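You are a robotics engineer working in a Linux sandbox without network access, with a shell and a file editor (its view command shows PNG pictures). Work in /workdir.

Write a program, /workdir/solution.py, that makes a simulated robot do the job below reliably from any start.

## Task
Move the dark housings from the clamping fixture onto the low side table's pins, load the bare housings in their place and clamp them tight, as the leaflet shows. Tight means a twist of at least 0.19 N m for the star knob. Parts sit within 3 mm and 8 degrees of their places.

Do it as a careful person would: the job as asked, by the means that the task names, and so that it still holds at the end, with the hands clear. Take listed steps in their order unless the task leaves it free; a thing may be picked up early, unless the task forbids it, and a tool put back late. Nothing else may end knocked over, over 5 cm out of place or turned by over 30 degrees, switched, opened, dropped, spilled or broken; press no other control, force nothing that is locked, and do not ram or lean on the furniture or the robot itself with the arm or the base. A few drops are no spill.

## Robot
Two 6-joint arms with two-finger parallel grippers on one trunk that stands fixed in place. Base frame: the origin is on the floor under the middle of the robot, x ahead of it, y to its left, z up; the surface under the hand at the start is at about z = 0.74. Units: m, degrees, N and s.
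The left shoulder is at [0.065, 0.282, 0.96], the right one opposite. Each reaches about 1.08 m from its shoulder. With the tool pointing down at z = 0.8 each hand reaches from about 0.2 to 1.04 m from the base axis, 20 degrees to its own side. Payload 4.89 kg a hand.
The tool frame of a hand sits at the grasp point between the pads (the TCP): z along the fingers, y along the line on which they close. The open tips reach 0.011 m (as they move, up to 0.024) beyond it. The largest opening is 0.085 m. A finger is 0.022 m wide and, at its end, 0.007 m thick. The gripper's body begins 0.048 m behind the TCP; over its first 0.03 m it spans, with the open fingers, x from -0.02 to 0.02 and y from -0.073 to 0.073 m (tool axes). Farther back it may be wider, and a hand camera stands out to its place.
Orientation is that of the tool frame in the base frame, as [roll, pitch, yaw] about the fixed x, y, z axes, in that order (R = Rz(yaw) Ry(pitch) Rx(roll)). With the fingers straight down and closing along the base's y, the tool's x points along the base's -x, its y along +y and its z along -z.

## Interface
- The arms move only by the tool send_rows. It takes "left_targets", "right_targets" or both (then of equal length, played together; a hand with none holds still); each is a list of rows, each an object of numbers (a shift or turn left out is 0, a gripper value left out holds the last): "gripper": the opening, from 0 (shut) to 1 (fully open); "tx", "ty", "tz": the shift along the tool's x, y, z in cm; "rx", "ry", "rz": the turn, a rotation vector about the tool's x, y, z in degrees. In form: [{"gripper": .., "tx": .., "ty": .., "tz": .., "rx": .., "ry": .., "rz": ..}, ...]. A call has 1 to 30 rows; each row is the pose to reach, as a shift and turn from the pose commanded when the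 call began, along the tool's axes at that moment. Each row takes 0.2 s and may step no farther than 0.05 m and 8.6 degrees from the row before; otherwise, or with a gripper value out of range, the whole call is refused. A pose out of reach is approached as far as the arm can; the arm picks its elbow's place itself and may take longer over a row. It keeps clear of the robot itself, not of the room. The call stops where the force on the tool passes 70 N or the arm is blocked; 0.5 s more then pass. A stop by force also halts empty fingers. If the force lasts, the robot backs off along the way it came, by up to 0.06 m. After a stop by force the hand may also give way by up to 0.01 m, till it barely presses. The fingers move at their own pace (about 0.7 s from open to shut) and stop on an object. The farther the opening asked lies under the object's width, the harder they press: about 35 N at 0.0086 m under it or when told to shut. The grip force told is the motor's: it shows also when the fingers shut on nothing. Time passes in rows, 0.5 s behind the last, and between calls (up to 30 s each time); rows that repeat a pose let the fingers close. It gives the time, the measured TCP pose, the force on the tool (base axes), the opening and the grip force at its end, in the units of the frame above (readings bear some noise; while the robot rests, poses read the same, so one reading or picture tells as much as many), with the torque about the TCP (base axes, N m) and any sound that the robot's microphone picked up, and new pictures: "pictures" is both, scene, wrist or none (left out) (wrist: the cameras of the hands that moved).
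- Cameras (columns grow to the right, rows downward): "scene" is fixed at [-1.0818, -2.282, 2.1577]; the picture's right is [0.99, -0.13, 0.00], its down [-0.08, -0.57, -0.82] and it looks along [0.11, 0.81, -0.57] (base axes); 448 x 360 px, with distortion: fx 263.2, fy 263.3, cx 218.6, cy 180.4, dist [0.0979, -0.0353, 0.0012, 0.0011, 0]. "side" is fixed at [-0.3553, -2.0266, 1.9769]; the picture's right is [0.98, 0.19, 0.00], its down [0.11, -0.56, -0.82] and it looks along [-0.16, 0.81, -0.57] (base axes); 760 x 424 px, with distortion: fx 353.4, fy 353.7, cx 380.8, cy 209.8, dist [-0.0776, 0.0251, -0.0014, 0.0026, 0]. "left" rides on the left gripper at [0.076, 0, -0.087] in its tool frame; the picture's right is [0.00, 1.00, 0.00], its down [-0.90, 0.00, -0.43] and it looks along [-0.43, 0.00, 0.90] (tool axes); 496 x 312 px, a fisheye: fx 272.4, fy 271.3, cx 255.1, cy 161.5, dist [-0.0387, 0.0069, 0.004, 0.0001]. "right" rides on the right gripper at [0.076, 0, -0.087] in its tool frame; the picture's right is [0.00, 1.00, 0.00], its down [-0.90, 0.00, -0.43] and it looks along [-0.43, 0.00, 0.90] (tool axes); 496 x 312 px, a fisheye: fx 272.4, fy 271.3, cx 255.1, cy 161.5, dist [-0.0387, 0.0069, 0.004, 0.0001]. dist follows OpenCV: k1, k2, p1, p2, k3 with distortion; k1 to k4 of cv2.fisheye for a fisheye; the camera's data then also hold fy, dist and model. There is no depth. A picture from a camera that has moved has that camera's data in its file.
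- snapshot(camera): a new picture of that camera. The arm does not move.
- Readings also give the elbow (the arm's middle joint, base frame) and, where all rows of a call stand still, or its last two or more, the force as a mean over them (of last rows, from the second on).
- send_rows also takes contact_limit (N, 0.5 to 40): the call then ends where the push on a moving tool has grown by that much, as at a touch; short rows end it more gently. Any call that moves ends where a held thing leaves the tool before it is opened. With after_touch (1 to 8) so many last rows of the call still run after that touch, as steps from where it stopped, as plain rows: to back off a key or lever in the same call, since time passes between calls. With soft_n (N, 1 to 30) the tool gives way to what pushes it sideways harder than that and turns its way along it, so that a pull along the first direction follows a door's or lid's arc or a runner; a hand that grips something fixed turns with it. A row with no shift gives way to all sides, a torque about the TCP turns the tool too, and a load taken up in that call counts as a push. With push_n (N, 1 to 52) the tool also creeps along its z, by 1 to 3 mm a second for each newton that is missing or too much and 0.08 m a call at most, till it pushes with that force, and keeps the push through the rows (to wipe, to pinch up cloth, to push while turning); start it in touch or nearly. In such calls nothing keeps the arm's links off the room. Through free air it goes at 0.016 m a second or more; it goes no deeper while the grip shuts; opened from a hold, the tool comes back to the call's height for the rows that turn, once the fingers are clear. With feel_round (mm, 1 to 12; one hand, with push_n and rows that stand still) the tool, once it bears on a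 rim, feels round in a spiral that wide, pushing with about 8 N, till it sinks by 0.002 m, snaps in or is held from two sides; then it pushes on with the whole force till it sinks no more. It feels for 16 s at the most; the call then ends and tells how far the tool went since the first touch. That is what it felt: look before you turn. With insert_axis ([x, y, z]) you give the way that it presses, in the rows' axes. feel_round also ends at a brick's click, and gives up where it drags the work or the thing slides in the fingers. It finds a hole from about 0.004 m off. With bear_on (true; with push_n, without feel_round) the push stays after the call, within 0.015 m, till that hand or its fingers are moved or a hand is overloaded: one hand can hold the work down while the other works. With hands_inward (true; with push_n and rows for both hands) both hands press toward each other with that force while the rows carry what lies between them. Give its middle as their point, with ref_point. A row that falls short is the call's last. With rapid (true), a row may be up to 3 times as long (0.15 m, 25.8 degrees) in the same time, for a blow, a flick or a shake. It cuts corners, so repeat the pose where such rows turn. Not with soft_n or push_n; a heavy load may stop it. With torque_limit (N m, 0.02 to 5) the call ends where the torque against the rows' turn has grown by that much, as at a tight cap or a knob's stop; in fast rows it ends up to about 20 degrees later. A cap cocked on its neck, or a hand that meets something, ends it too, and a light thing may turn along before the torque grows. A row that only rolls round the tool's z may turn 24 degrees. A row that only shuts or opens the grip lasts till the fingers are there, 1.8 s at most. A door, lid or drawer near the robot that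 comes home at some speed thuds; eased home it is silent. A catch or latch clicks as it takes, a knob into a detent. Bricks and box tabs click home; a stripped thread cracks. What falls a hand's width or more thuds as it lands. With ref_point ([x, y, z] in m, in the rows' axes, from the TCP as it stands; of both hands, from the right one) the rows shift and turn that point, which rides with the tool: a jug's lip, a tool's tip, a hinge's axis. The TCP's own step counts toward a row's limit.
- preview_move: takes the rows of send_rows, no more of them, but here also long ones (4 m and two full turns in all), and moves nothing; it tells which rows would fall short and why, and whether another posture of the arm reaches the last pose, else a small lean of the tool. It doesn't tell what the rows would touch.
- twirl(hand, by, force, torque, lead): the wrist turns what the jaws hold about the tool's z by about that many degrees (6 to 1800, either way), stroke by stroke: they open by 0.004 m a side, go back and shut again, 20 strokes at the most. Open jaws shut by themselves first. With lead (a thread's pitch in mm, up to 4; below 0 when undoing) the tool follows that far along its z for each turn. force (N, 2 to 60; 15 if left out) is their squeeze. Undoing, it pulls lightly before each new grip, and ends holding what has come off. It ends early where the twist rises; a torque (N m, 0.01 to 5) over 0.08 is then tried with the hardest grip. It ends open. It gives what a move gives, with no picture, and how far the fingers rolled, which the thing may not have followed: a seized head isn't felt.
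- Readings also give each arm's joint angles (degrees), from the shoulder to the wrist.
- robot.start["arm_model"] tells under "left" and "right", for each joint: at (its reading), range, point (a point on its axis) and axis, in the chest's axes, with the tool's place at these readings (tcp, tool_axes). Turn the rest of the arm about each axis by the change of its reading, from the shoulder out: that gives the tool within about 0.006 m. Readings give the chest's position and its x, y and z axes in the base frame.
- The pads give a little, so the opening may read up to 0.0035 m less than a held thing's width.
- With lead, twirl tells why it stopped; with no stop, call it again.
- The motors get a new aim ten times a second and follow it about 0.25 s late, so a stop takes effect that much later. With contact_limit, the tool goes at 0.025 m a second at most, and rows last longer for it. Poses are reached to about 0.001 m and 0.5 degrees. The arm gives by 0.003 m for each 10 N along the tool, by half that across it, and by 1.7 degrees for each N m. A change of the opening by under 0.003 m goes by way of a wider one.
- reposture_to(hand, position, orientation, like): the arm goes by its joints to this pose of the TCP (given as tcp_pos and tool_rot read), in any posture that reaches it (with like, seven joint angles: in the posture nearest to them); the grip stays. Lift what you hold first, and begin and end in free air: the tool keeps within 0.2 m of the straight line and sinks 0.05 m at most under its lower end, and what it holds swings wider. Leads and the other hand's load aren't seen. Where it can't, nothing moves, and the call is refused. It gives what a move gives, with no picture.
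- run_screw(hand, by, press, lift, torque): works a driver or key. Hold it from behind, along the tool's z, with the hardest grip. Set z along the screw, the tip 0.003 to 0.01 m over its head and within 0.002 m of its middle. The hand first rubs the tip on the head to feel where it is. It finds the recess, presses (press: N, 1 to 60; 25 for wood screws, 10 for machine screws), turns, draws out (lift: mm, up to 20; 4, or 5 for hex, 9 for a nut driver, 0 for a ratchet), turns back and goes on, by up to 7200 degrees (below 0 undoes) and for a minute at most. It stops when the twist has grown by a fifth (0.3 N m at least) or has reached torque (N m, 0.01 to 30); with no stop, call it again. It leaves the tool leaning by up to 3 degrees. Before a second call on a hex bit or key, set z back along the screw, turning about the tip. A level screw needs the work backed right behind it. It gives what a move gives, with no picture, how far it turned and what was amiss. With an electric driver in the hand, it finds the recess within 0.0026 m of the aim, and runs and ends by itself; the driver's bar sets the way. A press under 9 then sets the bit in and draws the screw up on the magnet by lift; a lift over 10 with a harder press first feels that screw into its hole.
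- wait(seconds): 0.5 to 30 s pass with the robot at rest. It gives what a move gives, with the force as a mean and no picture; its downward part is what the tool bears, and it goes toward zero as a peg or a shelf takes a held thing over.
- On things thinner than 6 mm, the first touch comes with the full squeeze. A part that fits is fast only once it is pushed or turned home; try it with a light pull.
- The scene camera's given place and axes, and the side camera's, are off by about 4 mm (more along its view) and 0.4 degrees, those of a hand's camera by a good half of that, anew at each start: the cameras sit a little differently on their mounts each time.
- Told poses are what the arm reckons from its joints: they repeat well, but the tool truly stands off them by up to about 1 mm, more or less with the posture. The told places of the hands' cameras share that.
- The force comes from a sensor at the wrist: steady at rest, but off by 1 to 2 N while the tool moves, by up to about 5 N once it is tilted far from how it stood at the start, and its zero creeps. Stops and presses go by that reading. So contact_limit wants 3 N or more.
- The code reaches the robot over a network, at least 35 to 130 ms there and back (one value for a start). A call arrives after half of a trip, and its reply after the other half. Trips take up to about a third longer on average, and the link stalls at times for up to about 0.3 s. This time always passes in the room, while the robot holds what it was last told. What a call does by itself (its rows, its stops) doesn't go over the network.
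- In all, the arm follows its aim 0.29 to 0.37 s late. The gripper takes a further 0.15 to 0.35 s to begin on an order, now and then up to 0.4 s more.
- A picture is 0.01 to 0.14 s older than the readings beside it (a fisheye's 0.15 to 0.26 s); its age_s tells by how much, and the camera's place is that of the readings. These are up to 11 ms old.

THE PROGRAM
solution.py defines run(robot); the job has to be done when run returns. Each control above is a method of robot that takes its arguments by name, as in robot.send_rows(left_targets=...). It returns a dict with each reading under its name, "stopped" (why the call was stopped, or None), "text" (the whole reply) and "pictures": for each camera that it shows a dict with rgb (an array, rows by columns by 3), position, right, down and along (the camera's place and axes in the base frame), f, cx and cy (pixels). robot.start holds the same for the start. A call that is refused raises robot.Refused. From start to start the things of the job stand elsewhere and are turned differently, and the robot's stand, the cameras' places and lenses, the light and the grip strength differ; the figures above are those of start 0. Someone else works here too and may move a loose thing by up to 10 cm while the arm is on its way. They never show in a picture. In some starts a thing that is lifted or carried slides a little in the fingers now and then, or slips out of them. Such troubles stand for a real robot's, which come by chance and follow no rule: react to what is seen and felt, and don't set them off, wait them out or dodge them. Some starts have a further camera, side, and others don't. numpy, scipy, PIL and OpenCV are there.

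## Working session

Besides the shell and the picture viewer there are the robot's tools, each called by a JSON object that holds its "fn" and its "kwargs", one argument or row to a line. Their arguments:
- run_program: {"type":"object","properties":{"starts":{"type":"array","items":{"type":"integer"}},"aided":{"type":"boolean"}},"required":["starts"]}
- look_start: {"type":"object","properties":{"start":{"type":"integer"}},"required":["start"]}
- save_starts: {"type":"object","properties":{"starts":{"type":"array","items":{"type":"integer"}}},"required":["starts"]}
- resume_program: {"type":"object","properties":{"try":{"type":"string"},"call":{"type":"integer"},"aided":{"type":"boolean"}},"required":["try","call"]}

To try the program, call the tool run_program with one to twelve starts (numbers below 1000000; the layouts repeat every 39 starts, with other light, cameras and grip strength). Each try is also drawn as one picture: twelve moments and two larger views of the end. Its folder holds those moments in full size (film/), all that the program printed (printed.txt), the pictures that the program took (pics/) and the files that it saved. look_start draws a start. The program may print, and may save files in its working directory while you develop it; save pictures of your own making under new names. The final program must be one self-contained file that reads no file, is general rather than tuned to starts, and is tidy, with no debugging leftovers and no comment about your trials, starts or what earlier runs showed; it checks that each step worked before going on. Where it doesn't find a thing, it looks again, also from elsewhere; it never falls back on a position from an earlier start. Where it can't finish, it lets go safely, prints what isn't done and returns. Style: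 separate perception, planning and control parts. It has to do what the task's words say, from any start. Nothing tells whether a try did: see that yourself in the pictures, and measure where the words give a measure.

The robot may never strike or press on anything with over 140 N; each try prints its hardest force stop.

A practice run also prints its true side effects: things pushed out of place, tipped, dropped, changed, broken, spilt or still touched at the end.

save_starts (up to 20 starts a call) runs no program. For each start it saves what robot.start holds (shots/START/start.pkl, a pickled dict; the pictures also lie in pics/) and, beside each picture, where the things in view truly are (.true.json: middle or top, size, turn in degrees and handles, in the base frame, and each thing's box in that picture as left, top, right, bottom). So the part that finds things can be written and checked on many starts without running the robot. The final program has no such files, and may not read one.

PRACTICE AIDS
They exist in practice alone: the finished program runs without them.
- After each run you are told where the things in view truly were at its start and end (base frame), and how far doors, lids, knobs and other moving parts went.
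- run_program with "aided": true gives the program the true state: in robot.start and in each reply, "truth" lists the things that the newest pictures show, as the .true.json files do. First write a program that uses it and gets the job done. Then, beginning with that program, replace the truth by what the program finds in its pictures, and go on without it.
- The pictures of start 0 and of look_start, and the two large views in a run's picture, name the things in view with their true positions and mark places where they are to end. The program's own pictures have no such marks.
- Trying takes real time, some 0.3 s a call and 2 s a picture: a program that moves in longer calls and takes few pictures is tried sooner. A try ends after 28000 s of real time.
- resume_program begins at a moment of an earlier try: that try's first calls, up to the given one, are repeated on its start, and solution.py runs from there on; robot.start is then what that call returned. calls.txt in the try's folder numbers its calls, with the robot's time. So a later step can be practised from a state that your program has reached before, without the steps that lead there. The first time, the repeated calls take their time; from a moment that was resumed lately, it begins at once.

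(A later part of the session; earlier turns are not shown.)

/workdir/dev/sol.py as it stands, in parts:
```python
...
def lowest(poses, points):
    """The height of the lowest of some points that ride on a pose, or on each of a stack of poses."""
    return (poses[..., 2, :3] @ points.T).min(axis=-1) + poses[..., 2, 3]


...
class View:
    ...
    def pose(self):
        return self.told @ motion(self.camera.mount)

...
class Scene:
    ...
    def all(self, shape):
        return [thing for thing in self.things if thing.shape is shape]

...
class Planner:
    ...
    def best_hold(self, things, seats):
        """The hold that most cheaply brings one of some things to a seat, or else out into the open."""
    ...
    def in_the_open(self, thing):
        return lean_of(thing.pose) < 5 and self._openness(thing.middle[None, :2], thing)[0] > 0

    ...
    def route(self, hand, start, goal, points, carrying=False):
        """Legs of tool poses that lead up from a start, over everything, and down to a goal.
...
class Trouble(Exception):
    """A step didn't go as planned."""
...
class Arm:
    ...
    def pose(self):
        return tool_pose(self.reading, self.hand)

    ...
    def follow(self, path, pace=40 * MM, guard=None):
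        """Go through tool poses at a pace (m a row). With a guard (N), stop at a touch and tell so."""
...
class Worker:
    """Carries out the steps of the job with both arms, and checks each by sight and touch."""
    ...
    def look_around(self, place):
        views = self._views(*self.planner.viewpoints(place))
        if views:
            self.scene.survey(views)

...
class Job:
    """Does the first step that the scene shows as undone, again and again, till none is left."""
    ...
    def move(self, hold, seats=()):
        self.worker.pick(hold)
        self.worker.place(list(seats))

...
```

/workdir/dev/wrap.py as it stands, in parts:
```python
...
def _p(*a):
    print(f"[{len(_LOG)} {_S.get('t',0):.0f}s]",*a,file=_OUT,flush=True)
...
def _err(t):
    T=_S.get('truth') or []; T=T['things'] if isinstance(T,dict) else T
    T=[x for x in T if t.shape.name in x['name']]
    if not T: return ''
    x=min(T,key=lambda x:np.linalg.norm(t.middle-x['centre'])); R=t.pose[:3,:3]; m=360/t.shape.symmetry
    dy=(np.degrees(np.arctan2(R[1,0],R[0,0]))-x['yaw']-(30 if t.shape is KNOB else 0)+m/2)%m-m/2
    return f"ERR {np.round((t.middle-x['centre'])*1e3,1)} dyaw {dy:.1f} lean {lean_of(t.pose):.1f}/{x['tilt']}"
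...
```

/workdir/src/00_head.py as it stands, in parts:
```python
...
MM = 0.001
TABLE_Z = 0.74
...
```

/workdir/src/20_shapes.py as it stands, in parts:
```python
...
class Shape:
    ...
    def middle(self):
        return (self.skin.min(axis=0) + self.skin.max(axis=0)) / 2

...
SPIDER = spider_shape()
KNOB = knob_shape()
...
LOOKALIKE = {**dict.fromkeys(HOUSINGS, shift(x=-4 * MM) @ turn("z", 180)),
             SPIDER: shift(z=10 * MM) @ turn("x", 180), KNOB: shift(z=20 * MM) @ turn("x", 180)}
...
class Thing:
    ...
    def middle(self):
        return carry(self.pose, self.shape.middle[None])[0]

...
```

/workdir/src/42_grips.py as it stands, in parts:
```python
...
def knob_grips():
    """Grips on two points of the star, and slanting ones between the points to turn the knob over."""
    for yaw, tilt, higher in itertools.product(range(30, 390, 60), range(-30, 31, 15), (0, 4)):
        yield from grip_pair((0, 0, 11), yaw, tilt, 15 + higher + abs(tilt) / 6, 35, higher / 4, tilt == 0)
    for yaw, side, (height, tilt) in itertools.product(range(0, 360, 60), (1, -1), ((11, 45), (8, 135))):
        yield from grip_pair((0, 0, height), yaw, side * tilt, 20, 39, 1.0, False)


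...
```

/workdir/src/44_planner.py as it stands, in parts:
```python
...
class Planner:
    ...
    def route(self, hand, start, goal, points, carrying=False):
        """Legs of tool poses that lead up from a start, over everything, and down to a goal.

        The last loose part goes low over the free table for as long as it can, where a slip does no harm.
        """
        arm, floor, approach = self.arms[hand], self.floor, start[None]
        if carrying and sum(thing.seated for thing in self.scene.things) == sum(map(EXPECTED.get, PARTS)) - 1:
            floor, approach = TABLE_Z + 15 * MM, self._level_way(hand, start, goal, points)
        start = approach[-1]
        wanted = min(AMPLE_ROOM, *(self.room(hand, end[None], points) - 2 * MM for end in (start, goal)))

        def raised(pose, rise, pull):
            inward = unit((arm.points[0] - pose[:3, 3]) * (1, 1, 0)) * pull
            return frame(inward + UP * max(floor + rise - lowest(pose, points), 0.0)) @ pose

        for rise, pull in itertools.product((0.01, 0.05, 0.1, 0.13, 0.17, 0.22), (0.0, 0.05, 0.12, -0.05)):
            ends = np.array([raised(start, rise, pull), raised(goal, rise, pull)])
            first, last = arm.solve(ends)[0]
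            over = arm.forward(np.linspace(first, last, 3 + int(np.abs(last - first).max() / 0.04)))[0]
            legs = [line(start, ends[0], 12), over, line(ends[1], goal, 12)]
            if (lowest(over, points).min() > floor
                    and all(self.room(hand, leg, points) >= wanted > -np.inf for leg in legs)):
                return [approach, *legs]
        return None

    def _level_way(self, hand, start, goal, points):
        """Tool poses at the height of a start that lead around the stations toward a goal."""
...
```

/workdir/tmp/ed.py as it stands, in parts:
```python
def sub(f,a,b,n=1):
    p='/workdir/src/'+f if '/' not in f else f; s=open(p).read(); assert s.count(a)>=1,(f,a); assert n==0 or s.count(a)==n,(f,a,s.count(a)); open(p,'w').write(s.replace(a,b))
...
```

```bash
cd /workdir; cat dev/wrap.py; cat tmp/t27.py; cat tmp/all4.sh tmp/sum.sh; cat build.py; cat src/40_kinematics.py
```

```text
# ---- development wrapper ----
import pickle as _pk, time as _tm, os as _os, traceback as _tb
_run=run; _LOG=[]; _OUT=open('dev.txt','w'); _S={}
def _p(*a):
    print(f"[{len(_LOG)} {_S.get('t',0):.0f}s]",*a,file=_OUT,flush=True)
def _ps(t):
    m=t.middle; R=t.pose[:3,:3]
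    return f"{t.shape.name} ({m[0]:.4f} {m[1]:.4f} {m[2]:.4f}) yaw {np.degrees(np.arctan2(R[1,0],R[0,0])):.1f} lean {lean_of(t.pose):.1f}"
def _err(t):
    T=_S.get('truth') or []; T=T['things'] if isinstance(T,dict) else T
    T=[x for x in T if t.shape.name in x['name']]
    if not T: return ''
    x=min(T,key=lambda x:np.linalg.norm(t.middle-x['centre'])); R=t.pose[:3,:3]; m=360/t.shape.symmetry
    dy=(np.degrees(np.arctan2(R[1,0],R[0,0]))-x['yaw']-(30 if t.shape is KNOB else 0)+m/2)%m-m/2
    return f"ERR {np.round((t.middle-x['centre'])*1e3,1)} dyaw {dy:.1f} lean {lean_of(t.pose):.1f}/{x['tilt']}"
def _gd(g):
    c=g.pose[:3,1]; return f"yaw{np.degrees(np.arctan2(-c[0],c[1])):.1f} tilt{180-lean_of(g.pose):.1f} at{np.round(g.pose[:3,3]*1e3,1)} sp{g.spare*1e3:.0f}"
class _Rec:
    def __init__(s,r): s._r=r; s.start=r.start; s.Refused=r.Refused; s._keep('start',{},r.start)
    def _keep(s,n,k,r):
        _S['t']=r.get('t',_S.get('t',0))
        if r.get('truth'): _S['truth']=r['truth']
        d={a:b for a,b in r.items() if a!='text'}; d['pictures']={h:v for h,v in (r.get('pictures') or {}).items() if h in HANDS}; d['call']=(n,k)
        with open('log.pks','ab') as f: _pk.dump(d,f)
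        _LOG.append(n)
    def __getattr__(s,n):
        def f(**k):
            r=getattr(s._r,n)(**k); s._keep(n,k,r)
            if r.get('stopped'):
                h='left' if ('left_targets' in k or k.get('hand')=='left') else 'right'
                _p('  stop',r['stopped'][:70],r[h+'_tcp_pos'],'F',r[h+'_wrist_force'],'T',r[h+'_wrist_torque'])
            return r
        return f
def _hook(cls,name,after=None,before=None):
    f=getattr(cls,name)
    def g(self,*a,**k):
        if before: before(self,*a,**k)
        try: r=f(self,*a,**k)
        except Trouble as e:
            if not getattr(e,'told',0): e.told=1; _p('!!',name,e)
            if after and name in('_confirm','_measure_grip'): after(self,None,*a,**k)
            raise
        if after: after(self,r,*a,**k)
        return r
    setattr(cls,name,g)
def _dump(w):
    with open('states.pks','ab') as f: _pk.dump((len(_LOG),[(t.shape.name,t.pose) for t in w.scene.things],{h:w.arms[h].camera.mount for h in HANDS},w.scene.table,w.hold and (w.hold.hand,w.hold.thing.shape.name,w.hold.grip.pose)),f)
_hook(Worker,'pick',before=lambda w,h:(_dump(w),_p('PICK',h.hand,_ps(h.thing),_gd(h.grip))))
_hook(Worker,'_confirm',lambda w,r,t,v,tol:_p('  confirm',_ps(t),f"fit {w.scene.fit(t,v[-1:]):.2f}",_err(t)))
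_hook(Worker,'_measure_grip',lambda w,r,v:w.hold and (_dump(w),_p('  grip',_gd(w.hold.grip),f"w {w.arms[w.hold.hand].width*1e3:.1f} edge {edge_fit(w.hold.thing,[v],[]):.2f}",_err(w.hold.thing))))
_hook(Worker,'_seat',lambda w,r,d:_p('  seated; station',np.round(d.station.pose[:2,3],4)),lambda w,d:_p(' SEAT',np.round(d.pose[:3,3],4),'station',np.round(d.station.pose[:2,3],4)))
_hook(Worker,'_set_down',None,lambda w,d:_p(' RELAY',np.round(d.pose[:3,3],4),f"lean {lean_of(d.pose):.0f}"))
_hook(Worker,'tighten',lambda w,r,h:_p('TIGHT',r,_ps(h.thing),_err(h.thing)))
_hook(Worker,'recover',None,lambda w:_p('RECOVER'))
_hook(Worker,'_move'); _hook(Worker,'place'); _hook(Job,'advance')
_hook(Worker,'look_around',lambda w,r,p:(_dump(w),_p('LOOKED',np.round(p,2),'missing',[m.name for m in w.scene.missing()])))
_hook(Worker,'survey',lambda w,r:(_dump(w),_p('SURVEY missing',[m.name for m in w.scene.missing()])))
def _breakaway(w):
    h=w.planner.best_grip(w.scene.all(KNOB)[0]); a=w.arms[h.hand]; w._reach(h); w._grip(h); z=a.reading[h.hand+'_wrist_torque'][2]
    for k in range(12):
        a._send(np.array([[0,0,0,0,0,-np.radians(.4)]]*2)); _p('BREAK',round(a.reading[h.hand+'_wrist_torque'][2]-z,2),a.reading[h.hand+'_tool_rot'][2],_err(h.thing))
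    w._back_out(h)
_hook(Worker,'_back_out',None,lambda w,h:0)
_so=Arm.set_opening
def _set(a,o):
    was=a.opening; _so(a,o)
    if 0<was<.058 and a.opening>was+.005 and a.reading[a.hand+'_wrist_force'][2]<-1.8: _p('  HANG?',a.reading[a.hand+'_wrist_force'],round(180-lean_of(a.pose)))
Arm.set_opening=_set
_N=int(_os.getcwd().split('start')[-1]) if 'start' in _os.getcwd() else 0
PATIENCE=7
if 2000<=_N<3000:
    _R=np.random.default_rng(_N); _plan={'n':0,'housing':int(_R.integers(0,8)),'spider':1,'star knob':int(_R.random()<.6)}
    _mv=Worker._move
    def _move(w,hand,goal):
        h=w.hold
        if h and h.hand==hand:
            if h.thing.shape in HOUSINGS: go=_plan['n']==_plan['housing']; _plan['n']+=1
            else: go=_plan[h.thing.shape.name]; _plan[h.thing.shape.name]=0
            a=w.arms[hand]; legs=go and w.planner.route(hand,a.pose,goal,h.points)
            if legs:
                k=int(len(legs[1])*_R.random()**.6); a.follow(legs[0][1:]); a.follow(legs[1][:k+1])
                a.set_opening(a.width+8*MM); a.set_opening(0.); a.wait(1)
                T=_S['truth']; T=T['things'] if isinstance(T,dict) else T
                _p('DROPPED',h.thing.shape.name,'from',a.pose[:3,3].round(3))
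                raise Trouble('dropped')
        _mv(w,hand,goal)
    Worker._move=_move
if 5000<=_N<5100:
    _R=np.random.default_rng(_N); _left={'spider':1,'star knob':1}; _ph=Worker._press_home
    def _press(w,goal,lead):
        h=w.hold; a=w.arms[h.hand]
        if _left.get(h.thing.shape.name):
            _left[h.thing.shape.name]=0
            a.follow([shift(*_R.normal(0,.001,2),(lead+.007)*_R.uniform(.7,1))@goal],.005,8)
            a.set_opening(a.width+8*MM); a.set_opening(0.); a.wait(1); _p('DROPPED',h.thing.shape.name,a.pose[:3,3].round(3),a.width)
            raise Trouble('dropped')
        return _ph(w,goal,lead)
    Worker._press_home=_press
if 3000<=_N<3100:
    def _run(robot):
        job=Job(robot); w=job.worker; P=w.planner; w.survey(); R=np.random.default_rng(_N)
        for rep in range(2):
            k=w.scene.all(KNOB)[0]; done=False
            for b,h in P.holds(k):
                if h.grip.width<.038 or P.cramp(h,h.tool,h.grip.spare)>1: continue
                spots=P.spots(k); spots=[spots[i] for i in R.permutation(len(spots))]
                D=[Drop(shift(*d.pose[:2,3])@shift(z=.001)@rest) for d in spots[:12] for roll in range(0,360,60) for rest in lying(KNOB,18,roll,R.uniform(0,360,3))]
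                D=[d for d in D if tool_lean(d.pose@h.grip.pose)<47]
                d=P.best_drop(h,D)
                if d: done=True; break
            if not done: _p('cannot lay'); return
            w.pick(h); w.travel(h.hand,shift(z=.06)@d.pose@h.grip.pose); w._set_down(d); w._let_go(); w.scene.things.remove(k); w.focus=d.pose[:2,3]; _p('LAID',d.pose[:3,3])
            for _ in range(3):
                try:
                    w.recover(); k=w.scene.all(KNOB)[0]; _p('FOUND',_ps(k),_err(k)); h=P.best_hold([k],[])
                    if h is None: _p('NO HOLD'); return
                    w.pick(h); w.place([])
                    if lean_of(k.pose)<5: break
                except (Trouble,IndexError) as e: _p('trouble',e)
def run(robot):
    t=_tm.process_time()
    try: _run(_Rec(robot))
    except Exception: _p(_tb.format_exc()); raise
    finally: print(f'cpu {_tm.process_time()-t:.0f}s'); _p('END')
# offline: plans for knob (low way), upside-down knob/spider, trapped knob, from the state before the knob pick of a run
import sys,re,glob,os; sys.path+=['/workdir/dev','/workdir/tmp']
from top import *
start=pickle.load(open('/workdir/shots/0/start.pkl','rb'))
def gd(g):
    c=g.pose[:3,1]; return f"yaw{np.degrees(np.arctan2(-c[0],c[1])):.0f} tilt{180-lean_of(g.pose):.0f} w{g.width*1e3:.0f}"
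def prep(run):
    n=[int(re.match(r'\[(\d+)',l)[1]) for l in open(f'/workdir/runs/{run}/dev.txt') if 'PICK' in l and 'knob' in l][0]
    S,C,hold=state(run,n)
    for t in S.things: t.seated=t.shape in PARTS and t.pose[2,3]>.76
    return S,Planner(S,start)
def chain(S,P,t,seats,ex):
    out=[]
    for it in range(5):
        h=P.best_hold([t],seats)
        if h is None: return out+['STUCK']
        w=P.way_out(h); S.things.remove(t); t.pose=w[-1]@inverse(h.grip.pose); t0=time.time()
        d=P.best_drop(h,seats if h.grip.steady else []) or P.best_drop(h,P.spots(t))
        if d is None: S.things.append(t); return out+['NODROP']
        legs=P.route(h.hand,w[-1],shift(z=LIFT[t.shape])@d.pose@h.grip.pose,h.points,True)
        out.append(f"{h.hand[0]} {gd(h.grip)} ->{'seat' if d.station else 'lean%.0f'%lean_of(d.pose)} "+('NOROUTE' if legs is None else f"low {len(legs[0])} high {np.linalg.norm((legs[2][0]-legs[2][-1])[:2,3]):.2f} z {lowest(legs[2],h.points).min():.2f}")+f" {time.time()-t0:.1f}s")
        if legs: ex+=[(np.vstack(legs)[:,:3,3],(0,0,255))]
        t.pose=d.pose; S.things.append(t)
        if t.shape is SPIDER and lean_of(d.pose)>30: t.pose=shift(*t.middle[:2],TABLE_Z)
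        if d.station: break
    return out
if __name__=='__main__':
  ims=[]; mode=sys.argv[1]
  for run in [os.path.basename(p) for a in sys.argv[2:] for p in sorted(glob.glob('/workdir/runs/'+a))]:
    S,P=prep(run); F=S.all(FIXTURE)[0]; ex=[]
    if mode=='s':
        t=S.all(SPIDER)[0]; t.seated=False; t.pose=shift(F.pose[0,3],F.pose[1,3]+.3,TABLE_Z+.02)@turn('z',hash(run)%90)@turn('x',180); seat=SPIDER_SEAT
    else:
        t=S.all(KNOB)[0]; seat=KNOB_SEAT
        if mode=='u': t.pose=t.pose@LOOKALIKE[KNOB]
    seats=[Drop(p,station=F) for p in F.pose@shift(z=seat)@turns_of(t.shape)]
    print(run[4:],*chain(S,P,t,seats,ex),sep=' | ')
    im=top(S,run[9:])
    for p,c in ex: cv2.polylines(im,[np.c_[(0.6-p[:,1])*400,(1.25-p[:,0])*400].astype(np.int32)],False,c,1)
    ims.append(im)
  mont(ims,'/workdir/tmp/a.png',4)
cd /workdir; python3 build.py; export OMP_NUM_THREADS=1 OPENBLAS_NUM_THREADS=1; (python3 tmp/t4.py 22 24 4 5 1017 1021 1022 1029 > tmp/o1 2>&1 &  python3 tmp/t4.py 1033 1035 1037 1044 1030 1015 1016 1048 > tmp/o2 2>&1; wait); cat tmp/o1 tmp/o2
#!/bin/bash
# sum.sh RUNNO : troubles of each start
for d in runs/$1_*; do echo "== $(basename $d) $(tail -1 $d/dev.txt | cut -c1-30) relays $(grep -c RELAY $d/dev.txt) $(tail -2 $d/printed.txt | head -1 | cut -c1-60)"; grep '!!\|Traceback' $d/dev.txt | sed 's/ housing//g; s/; the commanded.*//' | cut -c1-140 | head -${2:-8}; done
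import glob,sys
text="\n\n".join(open(f).read().rstrip()+"\n" for f in sorted(glob.glob('/workdir/src/*.py')))
open('/workdir/dev/sol.py','w').write(text)
if 'final' in sys.argv: open('/workdir/solution.py','w').write(text)
elif 'dev' in sys.argv: open('/workdir/solution.py','w').write(text+"\n\n"+open('/workdir/dev/wrap.py').read())
print(len(text.splitlines()),'lines')
# ---------------------------------------------------------------------------------------------
# Planning: reach and clearance
# ---------------------------------------------------------------------------------------------

DOWN = turn("y", 180)       # the tool with its fingers straight down, its camera toward -x
LINK_RADIUS = 55 * MM


def angle_about(axis, start, end):
    """The signed angles about an axis that lead from some vectors to others."""
    return np.arctan2(np.cross(start, end) @ axis, np.sum(start * end, axis=-1) - (start @ axis) * (end @ axis))


class Kinematics:
    """Joint angles of an arm with three parallel joints, in the posture family it starts in."""

    def __init__(self, reading, hand):
        model = reading["arm_model"][hand]
        chest = frame(reading["chest position"], np.transpose(reading["chest axes"]))
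        self.real = np.any(model["axis"], axis=1)
        self.home = np.radians(model["at"])[self.real]
        self.limits = np.radians(model["range"])[self.real]
        self.axes = unit(np.array(model["axis"])[self.real] @ chest[:3, :3].T)
        self.points = carry(chest, np.array(model["point"])[self.real])
        self.tool = chest @ frame(model["tcp"], Rotation.from_matrix(np.transpose(model["tool_axes"])).as_matrix())
        self.wrist = self.points[5] + self.axes[5] * ((self.points[4] - self.points[5]) @ self.axes[5])

    def forward(self, joints):
        """The tool poses for rows of joint angles, and points along the links from the elbow on."""
        chain, corners = np.eye(4), []
        for joint, angles in enumerate((joints - self.home).T):
            chain = chain @ self._turned(joint, angles)
            corners.append(carry(chain, self.points[joint][None])[:, 0])
        elbow, forearm, wrist, flange = corners[2:]
        links = [elbow + (forearm - elbow) * share for share in np.linspace(0, 1, 7)]
        middle = carry(chain, self.wrist[None])[:, 0]
        links += [(forearm + wrist) / 2, wrist, (wrist + middle) / 2, middle, (middle + flange) / 2, flange]
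        return chain @ self.tool, np.stack(links, axis=1)

    def solve(self, poses):
        """Joint angles for a stack of tool poses, and their slack: 0 at the arm's limits, from 1 on at ease."""
        base, shoulder, elbow, forearm = self.points[:4]
        upright, level, _, _, yaw_axis, roll_axis = self.axes
        change = poses @ inverse(self.tool)
        out, out_home = carry(change, self.wrist[None])[:, 0] - base, self.wrist - base

        def slant(vector):
            return np.arccos(np.clip(out_home @ level / np.hypot(vector[..., 0], vector[..., 1]), -1, 1))

        side = np.sign(angle_about(upright, out_home, level))
        pan = angle_about(upright, out_home, out) + side * (slant(out) - slant(out_home))
        change = self._turned(0, -pan) @ change
        pointing = change[:, :3, :3] @ roll_axis
        yaw = np.arcsin(np.clip(pointing @ level, -1, 1)) - np.arcsin(roll_axis @ level)
        yaw *= np.sign(np.cross(yaw_axis, roll_axis) @ level)
        yawed = self._turned(4, yaw)[:, :3, :3]
        pitch = angle_about(level, yawed @ roll_axis, pointing)
        pitched = self._turned(1, pitch)[:, :3, :3]
        roll = angle_about(roll_axis, level, np.swapaxes(pitched @ yawed, 1, 2) @ change[:, :3, :3] @ level)

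        def flat(vector):
            return vector - np.multiply.outer(vector @ level, level)

        upper, lower = flat(elbow - shoulder), flat(forearm - elbow)
        span = flat(carry(change, self.wrist[None])[:, 0] + pitched @ (forearm - self.wrist) - shoulder)
        cosine = np.sum(span ** 2, axis=1) - upper @ upper - lower @ lower
        cosine /= 2 * np.linalg.norm(upper) * np.linalg.norm(lower)
        bend_home = angle_about(level, upper, lower)
        bend = np.sign(bend_home) * np.arccos(np.clip(cosine, -1, 1)) - bend_home
        lift = angle_about(level, upper + self._turned(1, bend)[:, :3, :3] @ lower, span)
        senses = np.r_[1, np.sign(self.axes[1:4] @ level), 1, 1]
        joints = self.home + np.c_[pan, lift, bend, pitch - lift - bend, yaw, roll] * senses
        joints[:, 5] = (joints[:, 5] + np.pi) % (2 * np.pi) - np.pi
        slacks = [np.minimum(joints - self.limits[:, 0], self.limits[:, 1] - joints).min(axis=1) / 0.12,
                  (np.linalg.norm((out + base)[:, :2], axis=1) - 0.24) / 0.05,
                  (cosine + 0.94) / 0.05, (0.985 - cosine) / 0.04, (0.86 - np.abs(pointing @ level)) / 0.06]
        return joints, np.min(slacks, axis=0)

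    def _turned(self, joint, angles):
        return nudged(np.eye(4), np.outer(angles, np.r_[0, 0, 0, self.axes[joint]]), self.points[joint])


def gaps(points, things, radius=0.0, limit=NEAR):
    """For each row of points (balls, with a radius), the room left to the things, up to a limit."""
    room = np.full(points.shape[:-1], limit + radius)
    for thing in things:
        close = np.sum((points - thing.middle) ** 2, axis=-1) < (thing.shape.radius + limit + radius) ** 2
        if close.any():
            room[close] = np.minimum(room[close], thing.distance(points[close], limit + radius))
    return room.min(axis=-1) - radius


def link_gaps(kinematics, joints, things):
    """The room left between the arm's links and the things or the table."""
    links = kinematics.forward(joints)[1]
    return np.minimum(gaps(links, things, LINK_RADIUS), links[..., 2].min(axis=1) - LINK_RADIUS - TABLE_Z)


def line(start, end, count):
    """Poses from one to another in even steps, both included."""
    return start @ motion(np.linspace(0, 1, count)[:, None] * step_of(inverse(start) @ end))
```

```bash
cd /workdir; python3 - <<'E'
import sys; sys.path.insert(0,'tmp')
from ed import *
import inspect,ed; print(inspect.getsource(ed))
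E
python3 - <<'E'
p='/workdir/src/44_planner.py'; s=open(p).read()
a="""            floor, approach = TABLE_Z + 15 * MM, self._level_way(hand, start, goal, points)
"""
b="""            floor, approach = min(floor, lowest(goal, points) - 11 * MM), self._level_way(hand, start, goal, points)
"""
assert a in s; open(p,'w').write(s.replace(a,b))
E
python3 build.py; export OMP_NUM_THREADS=1; (python3 tmp/t27.py u '022_*' > tmp/o1 2>&1 & python3 tmp/t27.py s '022_*' > tmp/o2 2>&1; wait); cat tmp/o1 tmp/o2; python3 tmp/t27.py n '022_*'
```

```text
def sub(f,a,b,n=1):
    p='/workdir/src/'+f if '/' not in f else f; s=open(p).read(); assert s.count(a)>=1,(f,a); assert n==0 or s.count(a)==n,(f,a,s.count(a)); open(p,'w').write(s.replace(a,b))
def between(f,a,b,new):
    p='/workdir/src/'+f if '/' not in f else f; s=open(p).read(); i=s.index(a); j=s.index(b,i+1) if b else len(s); open(p,'w').write(s[:i]+new+s[j:])

1941 lines
start4030 | r yaw180 tilt135 w39 ->lean90 low 11 high 0.01 z 0.76 1.0s | r yaw-0 tilt45 w39 ->lean90 low 1 high 0.00 z 0.77 0.5s | r yaw-0 tilt45 w39 ->lean90 low 1 high 0.00 z 0.77 0.5s | r yaw-0 tilt45 w39 ->lean90 low 1 high 0.00 z 0.77 0.6s | r yaw-0 tilt45 w39 ->lean90 low 1 high 0.00 z 0.77 0.6s
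start4031 | r yaw180 tilt135 w39 ->lean90 low 4 high 0.02 z 0.77 1.2s | r yaw-0 tilt45 w39 ->lean90 low 1 high 0.00 z 0.77 0.9s | r yaw-0 tilt45 w39 ->lean90 low 1 high 0.00 z 0.77 0.9s | r yaw-0 tilt45 w39 ->lean90 low 1 high 0.00 z 0.77 0.9s | r yaw-0 tilt45 w39 ->lean90 low 1 high 0.00 z 0.77 0.9s
start4032 | r yaw120 tilt135 w39 ->lean90 low 8 high 0.01 z 0.80 1.3s | r yaw-60 tilt45 w39 ->lean90 low 1 high 0.00 z 0.77 0.9s | r yaw-60 tilt45 w39 ->lean90 low 1 high 0.00 z 0.77 0.9s | r yaw-60 tilt45 w39 ->lean90 low 1 high 0.00 z 0.77 0.9s | r yaw-60 tilt45 w39 ->lean90 low 1 high 0.00 z 0.77 0.9s
start4033 | STUCK
start4034 | r yaw-60 tilt135 w39 ->lean90 low 4 high 0.00 z 0.76 1.1s | r yaw-60 tilt45 w39 ->lean90 low 1 high 0.00 z 0.77 0.8s | r yaw-60 tilt45 w39 ->lean90 low 1 high 0.00 z 0.77 0.8s | r yaw-60 tilt45 w39 ->lean90 low 1 high 0.00 z 0.77 0.9s | r yaw-60 tilt45 w39 ->lean90 low 1 high 0.00 z 0.77 0.9s
start4035 | r yaw-0 tilt135 w39 ->lean90 low 2 high 0.01 z 0.76 0.8s | r yaw-0 tilt45 w39 ->lean90 low 1 high 0.00 z 0.77 0.6s | r yaw-0 tilt45 w39 ->lean90 low 1 high 0.00 z 0.77 0.6s | r yaw-0 tilt45 w39 ->lean90 low 1 high 0.00 z 0.77 0.9s | r yaw-0 tilt45 w39 ->lean90 low 1 high 0.00 z 0.77 0.9s
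start4036 | r yaw-60 tilt135 w39 ->lean90 low 2 high 0.01 z 0.77 1.1s | r yaw120 tilt45 w39 ->lean90 low 1 high 0.00 z 0.77 1.1s | r yaw120 tilt45 w39 ->lean90 low 1 high 0.00 z 0.77 1.0s | r yaw120 tilt45 w39 ->lean90 low 1 high 0.00 z 0.77 1.1s | r yaw120 tilt45 w39 ->lean90 low 1 high 0.00 z 0.77 1.1s
start4037 | r yaw120 tilt135 w39 ->lean90 low 2 high 0.01 z 0.79 1.0s | r yaw-60 tilt45 w39 ->lean90 low 1 high 0.02 z 0.81 1.0s | r yaw-60 tilt45 w39 ->lean90 low 1 high 0.00 z 0.77 0.8s | r yaw-60 tilt45 w39 ->lean90 low 1 high 0.00 z 0.77 0.9s | r yaw-60 tilt45 w39 ->lean90 low 1 high 0.00 z 0.77 0.9s
start4038 | r yaw180 tilt135 w39 ->lean90 low 2 high 0.01 z 0.78 1.0s | r yaw-0 tilt45 w39 ->lean90 low 1 high 0.00 z 0.77 1.0s | r yaw-0 tilt45 w39 ->lean90 low 1 high 0.00 z 0.77 1.0s | r yaw-0 tilt45 w39 ->lean90 low 1 high 0.00 z 0.77 0.9s | r yaw-0 tilt45 w39 ->lean90 low 1 high 0.00 z 0.77 1.0s
start4039 | STUCK
start4040 | r yaw180 tilt135 w39 ->lean90 low 9 high 0.01 z 0.76 0.9s | r yaw-0 tilt45 w39 ->lean90 low 1 high 0.00 z 0.77 0.6s | r yaw-0 tilt45 w39 ->lean90 low 1 high 0.00 z 0.77 0.5s | r yaw-0 tilt45 w39 ->lean90 low 1 high 0.00 z 0.77 0.6s | r yaw-0 tilt45 w39 ->lean90 low 1 high 0.00 z 0.77 0.7s
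start4041 | r yaw-60 tilt135 w39 ->lean90 low 6 high 0.03 z 0.80 0.9s | r yaw-60 tilt45 w39 ->lean90 low 1 high 0.00 z 0.77 0.9s | r yaw-60 tilt45 w39 ->lean90 low 1 high 0.00 z 0.77 0.7s | r yaw-60 tilt45 w39 ->lean90 low 1 high 0.00 z 0.77 0.7s | r yaw-60 tilt45 w39 ->lean90 low 1 high 0.00 z 0.77 1.0s
start4030 | l yaw-45 tilt135 w20 ->lean50 low 1 high 0.07 z 0.89 0.1s | r yaw-90 tilt0 w50 ->seat low 1 high 0.36 z 0.88 0.1s
start4031 | l yaw-45 tilt135 w20 ->lean50 low 1 high 0.04 z 0.87 0.1s | r yaw-0 tilt0 w50 ->seat low 1 high 0.28 z 0.88 0.1s
start4032 | r yaw-45 tilt135 w20 ->lean50 low 1 high 0.12 z 0.88 0.2s | r yaw-0 tilt0 w50 ->seat low 1 high 0.40 z 0.88 0.1s
start4033 | l yaw-45 tilt135 w20 ->lean50 low 1 high 0.03 z 0.87 0.1s | r yaw180 tilt0 w50 ->seat low 1 high 0.28 z 0.88 0.1s
start4034 | r yaw-135 tilt135 w20 ->lean50 low 1 high 0.08 z 0.91 0.2s | r yaw-0 tilt0 w50 ->seat low 1 high 0.35 z 0.88 0.1s
start4035 | l yaw-135 tilt135 w20 ->lean50 low 1 high 0.07 z 0.89 0.2s | r yaw-0 tilt0 w50 ->seat low 1 high 0.29 z 0.88 0.1s
start4036 | l yaw-45 tilt135 w20 ->lean50 low 1 high 0.07 z 0.87 0.1s | r yaw-0 tilt0 w50 ->seat low 1 high 0.27 z 0.88 0.1s
start4037 | l yaw-45 tilt135 w20 ->lean50 low 1 high 0.04 z 0.87 0.1s | r yaw180 tilt0 w50 ->seat low 1 high 0.30 z 0.88 0.1s
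start4038 | r yaw-45 tilt135 w20 ->lean50 low 1 high 0.09 z 0.90 0.2s | r yaw-0 tilt0 w50 ->seat low 1 high 0.36 z 0.88 0.1s
start4039 | r yaw-45 tilt135 w20 ->lean50 low 1 high 0.06 z 0.88 0.2s | r yaw-0 tilt0 w50 ->seat low 1 high 0.37 z 0.88 0.1s
start4040 | r yaw-135 tilt135 w20 ->lean50 low 1 high 0.11 z 0.88 0.2s | r yaw-90 tilt0 w50 ->seat low 1 high 0.40 z 0.88 0.1s
start4041 | r yaw-135 tilt135 w20 ->lean50 low 1 high 0.10 z 0.90 0.2s | r yaw-0 tilt0 w50 ->seat low 1 high 0.37 z 0.88 0.1s
start4030 | r yaw-90 tilt0 w35 ->seat low 28 high 0.16 z 0.88 1.4s
start4031 | r yaw30 tilt0 w35 ->seat low 18 high 0.20 z 0.88 1.3s
start4032 | r yaw90 tilt0 w35 ->seat low 17 high 0.18 z 0.88 1.3s
start4033 | r yaw150 tilt0 w35 ->seat low 1 high 0.29 z 0.88 1.0s
start4034 | r yaw-90 tilt30 w35 ->lean0 low 5 high 0.00 z 0.76 0.9s | r yaw90 tilt0 w35 ->seat low 21 high 0.19 z 0.88 1.3s
start4035 | r yaw-150 tilt0 w35 ->seat low 19 high 0.16 z 0.88 1.3s
start4036 | r yaw-30 tilt0 w35 ->seat low 17 high 0.15 z 0.88 1.3s
start4037 | r yaw-30 tilt0 w35 ->seat low 20 high 0.17 z 0.88 1.4s
start4038 | r yaw30 tilt0 w35 ->seat low 18 high 0.16 z 0.88 1.3s
start4039 | r yaw150 tilt0 w35 ->seat low 7 high 0.14 z 0.88 1.3s
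start4040 | r yaw30 tilt0 w35 ->seat low 22 high 0.17 z 0.88 1.3s
start4041 | r yaw30 tilt0 w35 ->seat low 22 high 0.18 z 0.88 1.3s
```

```bash
cd /workdir; grep -n -A8 "def knob_grips" src_bak6/42_grips.py; grep -n -B2 -A22 "def best_drop" src_bak6/44_planner.py; grep -n -A22 "def spots" src_bak6/44_planner.py
```

```text
44:def knob_grips():
45-    """Grips on two points of the star, and slanting ones between the points for a knob on its side."""
46-    for yaw, tilt, higher in itertools.product(range(30, 390, 60), range(-30, 31, 15), (0, 4)):
47-        yield from grip_pair((0, 0, 11), yaw, tilt, 15 + higher + abs(tilt) / 6, 35, higher / 4, tilt == 0)
48-    for yaw, tilt in itertools.product(range(0, 360, 60), (-45, 45)):
49-        yield from grip_pair((0, 0, 11), yaw, tilt, 20, 39, 1.0, False)
50-
51-
52-@cache
124-        return None
125-
126:    def best_drop(self, hold, drops, limit=np.inf):
127-        """The cheapest of some drops for a held thing, if one costs less than a limit."""
128-        drops = [drop for drop in drops if drop.cost < limit and (hold.grip.steady or not drop.station)]
129-        if not drops:
130-            return None
131-        tools = np.array([drop.pose for drop in drops]) @ hold.grip.pose
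132-        lean, seat = tool_lean(tools), np.array([bool(drop.station) for drop in drops])
133-        joints, slack = self.arms[hold.hand].solve(tools)
134-        swing = np.abs(joints - self.arms[hold.hand].solve(hold.tool[None])[0]).max(axis=1)
135-        bounds = [drop.cost for drop in drops] + lean / np.where(seat, 20, 45) + swing / 10 + self._blame(tools)
136-        over_table = np.minimum(lowest(tools, hold.grip.points()) - TABLE_Z + MM,
137-                                link_gaps(self.arms[hold.hand], joints, []))
138-        bounds[(slack < 1) | (over_table < LEAST_ROOM) | (lean > np.where(seat, 34, 95))] = np.inf
139-        best = None
140-        for index in np.argsort(bounds)[:30]:
141-            if bounds[index] >= limit:
142-                break
143-            cost = bounds[index] + self.cramp(hold, tools[index], NARROW)
144-            if cost < limit and self._lands(hold, drops[index]) and self._leads_on(hold.thing, drops[index]):
145-                best, limit = replace(drops[index], cost=cost), cost
146-        return best
147-
148-    def spots(self, thing):
148:    def spots(self, thing):
149-        """Drops on free spots of the table near a thing: upright, or else as it lies now."""
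150-        places = np.array(list(itertools.product(np.arange(0.38, 0.87, 0.03), np.arange(-0.78, 0.28, 0.03))))
151-        places = places[self._openness(places, thing) > 8 * MM]
152-        if not len(places):
153-            return []
154-        costs = RELAY_COST + 3.0 * np.linalg.norm(places - thing.middle[:2], axis=1)
155-        costs += np.maximum(40 * MM - self._openness(places, thing), 0.0) / (12 * MM)
156-        rests = {0.0: np.eye(4)}
157-        if lean_of(thing.pose) > 60:
158-            rests[RELAY_COST] = frame(rotation=thing.pose[:3, :3])
159-        drops = []
160-        for extra, rest in rests.items():
161-            rest = rest @ shift(*-thing.shape.middle)
162-            rest = shift(z=TABLE_Z - lowest(rest, thing.shape.skin)) @ rest
163-            turned = [turn("z", yaw) @ rest for yaw in range(0, 360, 30)]
164-            drops += [Drop(shift(*places[index]) @ pose, costs[index] + extra)
165-                      for index in np.argsort(costs)[:75:3] for pose in turned]
166-        return drops
167-
168-    def in_the_open(self, thing):
169-        return lean_of(thing.pose) < 5 and self._openness(thing.middle[None, :2], thing)[0] > 0
170-
```

```bash
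cd /workdir; python3 - <<'E'
import sys; sys.path.insert(0,'tmp')
from ed import *
sub('42_grips.py','((11, 45), (8, 135))','((13, 45), (7, 135))')
W='/workdir/dev/wrap.py'
sub(W,'PATIENCE=7\n','PATIENCE=7 if not 5000<=_N<7100 else 12\n')
sub(W,"legs=go and w.planner.route(hand,a.pose,goal,h.points)","legs=go and w.planner.route(hand,a.pose,goal,h.points,True)")
sub(W,"k=int(len(legs[1])*_R.random()**.6); a.follow(legs[0][1:]); a.follow(legs[1][:k+1])","k=int(len(legs[2])*_R.random()**.6); len(legs[0])>1 and a.follow(legs[0][1:]); a.follow(legs[1][1:]); a.follow(legs[2][:k+1])")
sub(W,"if 3000<=_N<3100:","""if 6000<=_N<6100:
    _ld=Job.load; _todo={SPIDER,KNOB}
    def _load(j,step,seated):
        w=j.worker
        if step.shape in _todo:
            _todo.remove(step.shape); t=w.scene.all(step.shape)[0]; keep=dict(LOOKALIKE); _p('FLIPPING',t.shape.name)
            w.look_around(t.middle[:2]); t=w.scene.all(step.shape)[0]
            if not w.planner.in_the_open(t): j.move(w.planner.best_hold([t],[]))
            LOOKALIKE.clear(); cf=Worker._confirm; mg=Worker._measure_grip
            Worker._confirm=lambda *a:0; Worker._measure_grip=lambda *a:0
            try:
                t.pose=t.pose@keep[t.shape]
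                for _ in range(1+(t.shape is KNOB)):
                    w.planner.in_the_open=lambda t:False
                    j.move(w.planner.best_hold([t],[]))
            except Exception as e: _p('flip failed',repr(e))
            finally: LOOKALIKE.update(keep); Worker._confirm=cf; Worker._measure_grip=mg; del w.planner.in_the_open
            if t in w.scene.things: w.scene.things.remove(t)
            _p('FLIPPED',_err(t)); raise Trouble('flipped')
        _ld(j,step,seated)
    Job.load=_load
if 3000<=_N<3100:""")
E
python3 build.py; export OMP_NUM_THREADS=1; python3 tmp/t27.py u '022_start403[0-5]'
```

```text
1941 lines
start4030 | r yaw180 tilt135 w39 ->lean90 low 11 high 0.01 z 0.76 1.0s | r yaw180 tilt45 w39 ->lean0 low 2 high 0.01 z 0.80 1.1s | r yaw90 tilt0 w35 ->seat low 19 high 0.16 z 0.88 1.4s
start4031 | r yaw180 tilt135 w39 ->lean90 low 4 high 0.02 z 0.77 1.0s | r yaw-0 tilt45 w39 ->lean0 low 2 high 0.01 z 0.77 1.0s | r yaw90 tilt0 w35 ->seat low 20 high 0.15 z 0.88 1.4s
start4032 | r yaw120 tilt135 w39 ->lean90 low 8 high 0.01 z 0.80 1.3s | r yaw-60 tilt45 w39 ->lean0 low 2 high 0.01 z 0.77 1.0s | r yaw30 tilt0 w35 ->seat low 19 high 0.17 z 0.88 1.3s
start4033 | STUCK
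start4034 | r yaw-60 tilt135 w39 ->lean90 low 4 high 0.00 z 0.76 1.0s | r yaw120 tilt45 w39 ->lean0 low 2 high 0.01 z 0.78 0.9s | r yaw-150 tilt0 w35 ->seat low 20 high 0.17 z 0.88 1.2s
start4035 | r yaw-0 tilt135 w39 ->lean90 low 2 high 0.01 z 0.76 0.7s | r yaw-0 tilt45 w39 ->lean0 low 2 high 0.01 z 0.76 0.7s | r yaw-150 tilt0 w35 ->seat low 19 high 0.17 z 0.88 1.3s
```

```bash
cd /workdir; time bash tmp/all4.sh | cut -c1-200
```

```text
1941 lines
22 22.9s n=13 final min (0.48, 'dark housing') bias [ 0.8 -0.1 -0. ]  []
24 19.5s n=13 final min (0.49, 'bare housing') bias [ 1.3  0.1 -0.1]  []
4 15.9s n=13 final min (0.4, 'bare housing') bias [ 0.6  0.6 -0.1]  []
5 31.1s n=13 final min (0.42, 'dark housing') bias [0.1 1.2 0.1] dark housing d=2.4 dyaw=-1 lean=94/91 fit=0.49 []
1017 11.4s n=13 final min (0.48, 'dark housing') bias [ 1.2 -1.2 -0.1]  []
1021 12.6s n=13 final min (0.46, 'dark housing') bias [-0.   1.2 -0. ]  []
1022 20.6s n=13 final min (0.44, 'dark housing') bias [ 0.9  0.3 -0.1]  []
1029 18.1s n=13 final min (0.41, 'bare housing') bias [1.  0.6 0. ]  []
1033 15.1s n=13 final min (0.47, 'bare housing') bias [0.9 0.6 0. ]  []
1035 16.3s n=13 final min (0.4, 'dark housing') bias [ 0.6 -0.9 -0. ]  []
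1037 28.4s n=13 final min (0.41, 'dark housing') bias [-0.5  0.9  0.1]  []
1044 15.7s n=13 final min (0.48, 'dark housing') bias [-1.1  0.9 -0. ]  []
1030 12.7s n=13 final min (0.45, 'bare housing') bias [-1.5  1.2 -0.1]  []
1015 12.6s n=13 final min (0.41, 'dark housing') bias [-1.  -0.7 -0.1]  []
1016 23.8s n=13 final min (0.45, 'dark housing') bias [ 0.3 -0.3 -0.3]  []
1048 12.5s n=13 final min (0.42, 'dark housing') bias [ 0.1 -0.9 -0.1]  []
real	2m42.408s
user	5m2.248s
sys	0m1.331s
```

```bash
cd /workdir; python3 build.py dev
```

```text
1941 lines
```

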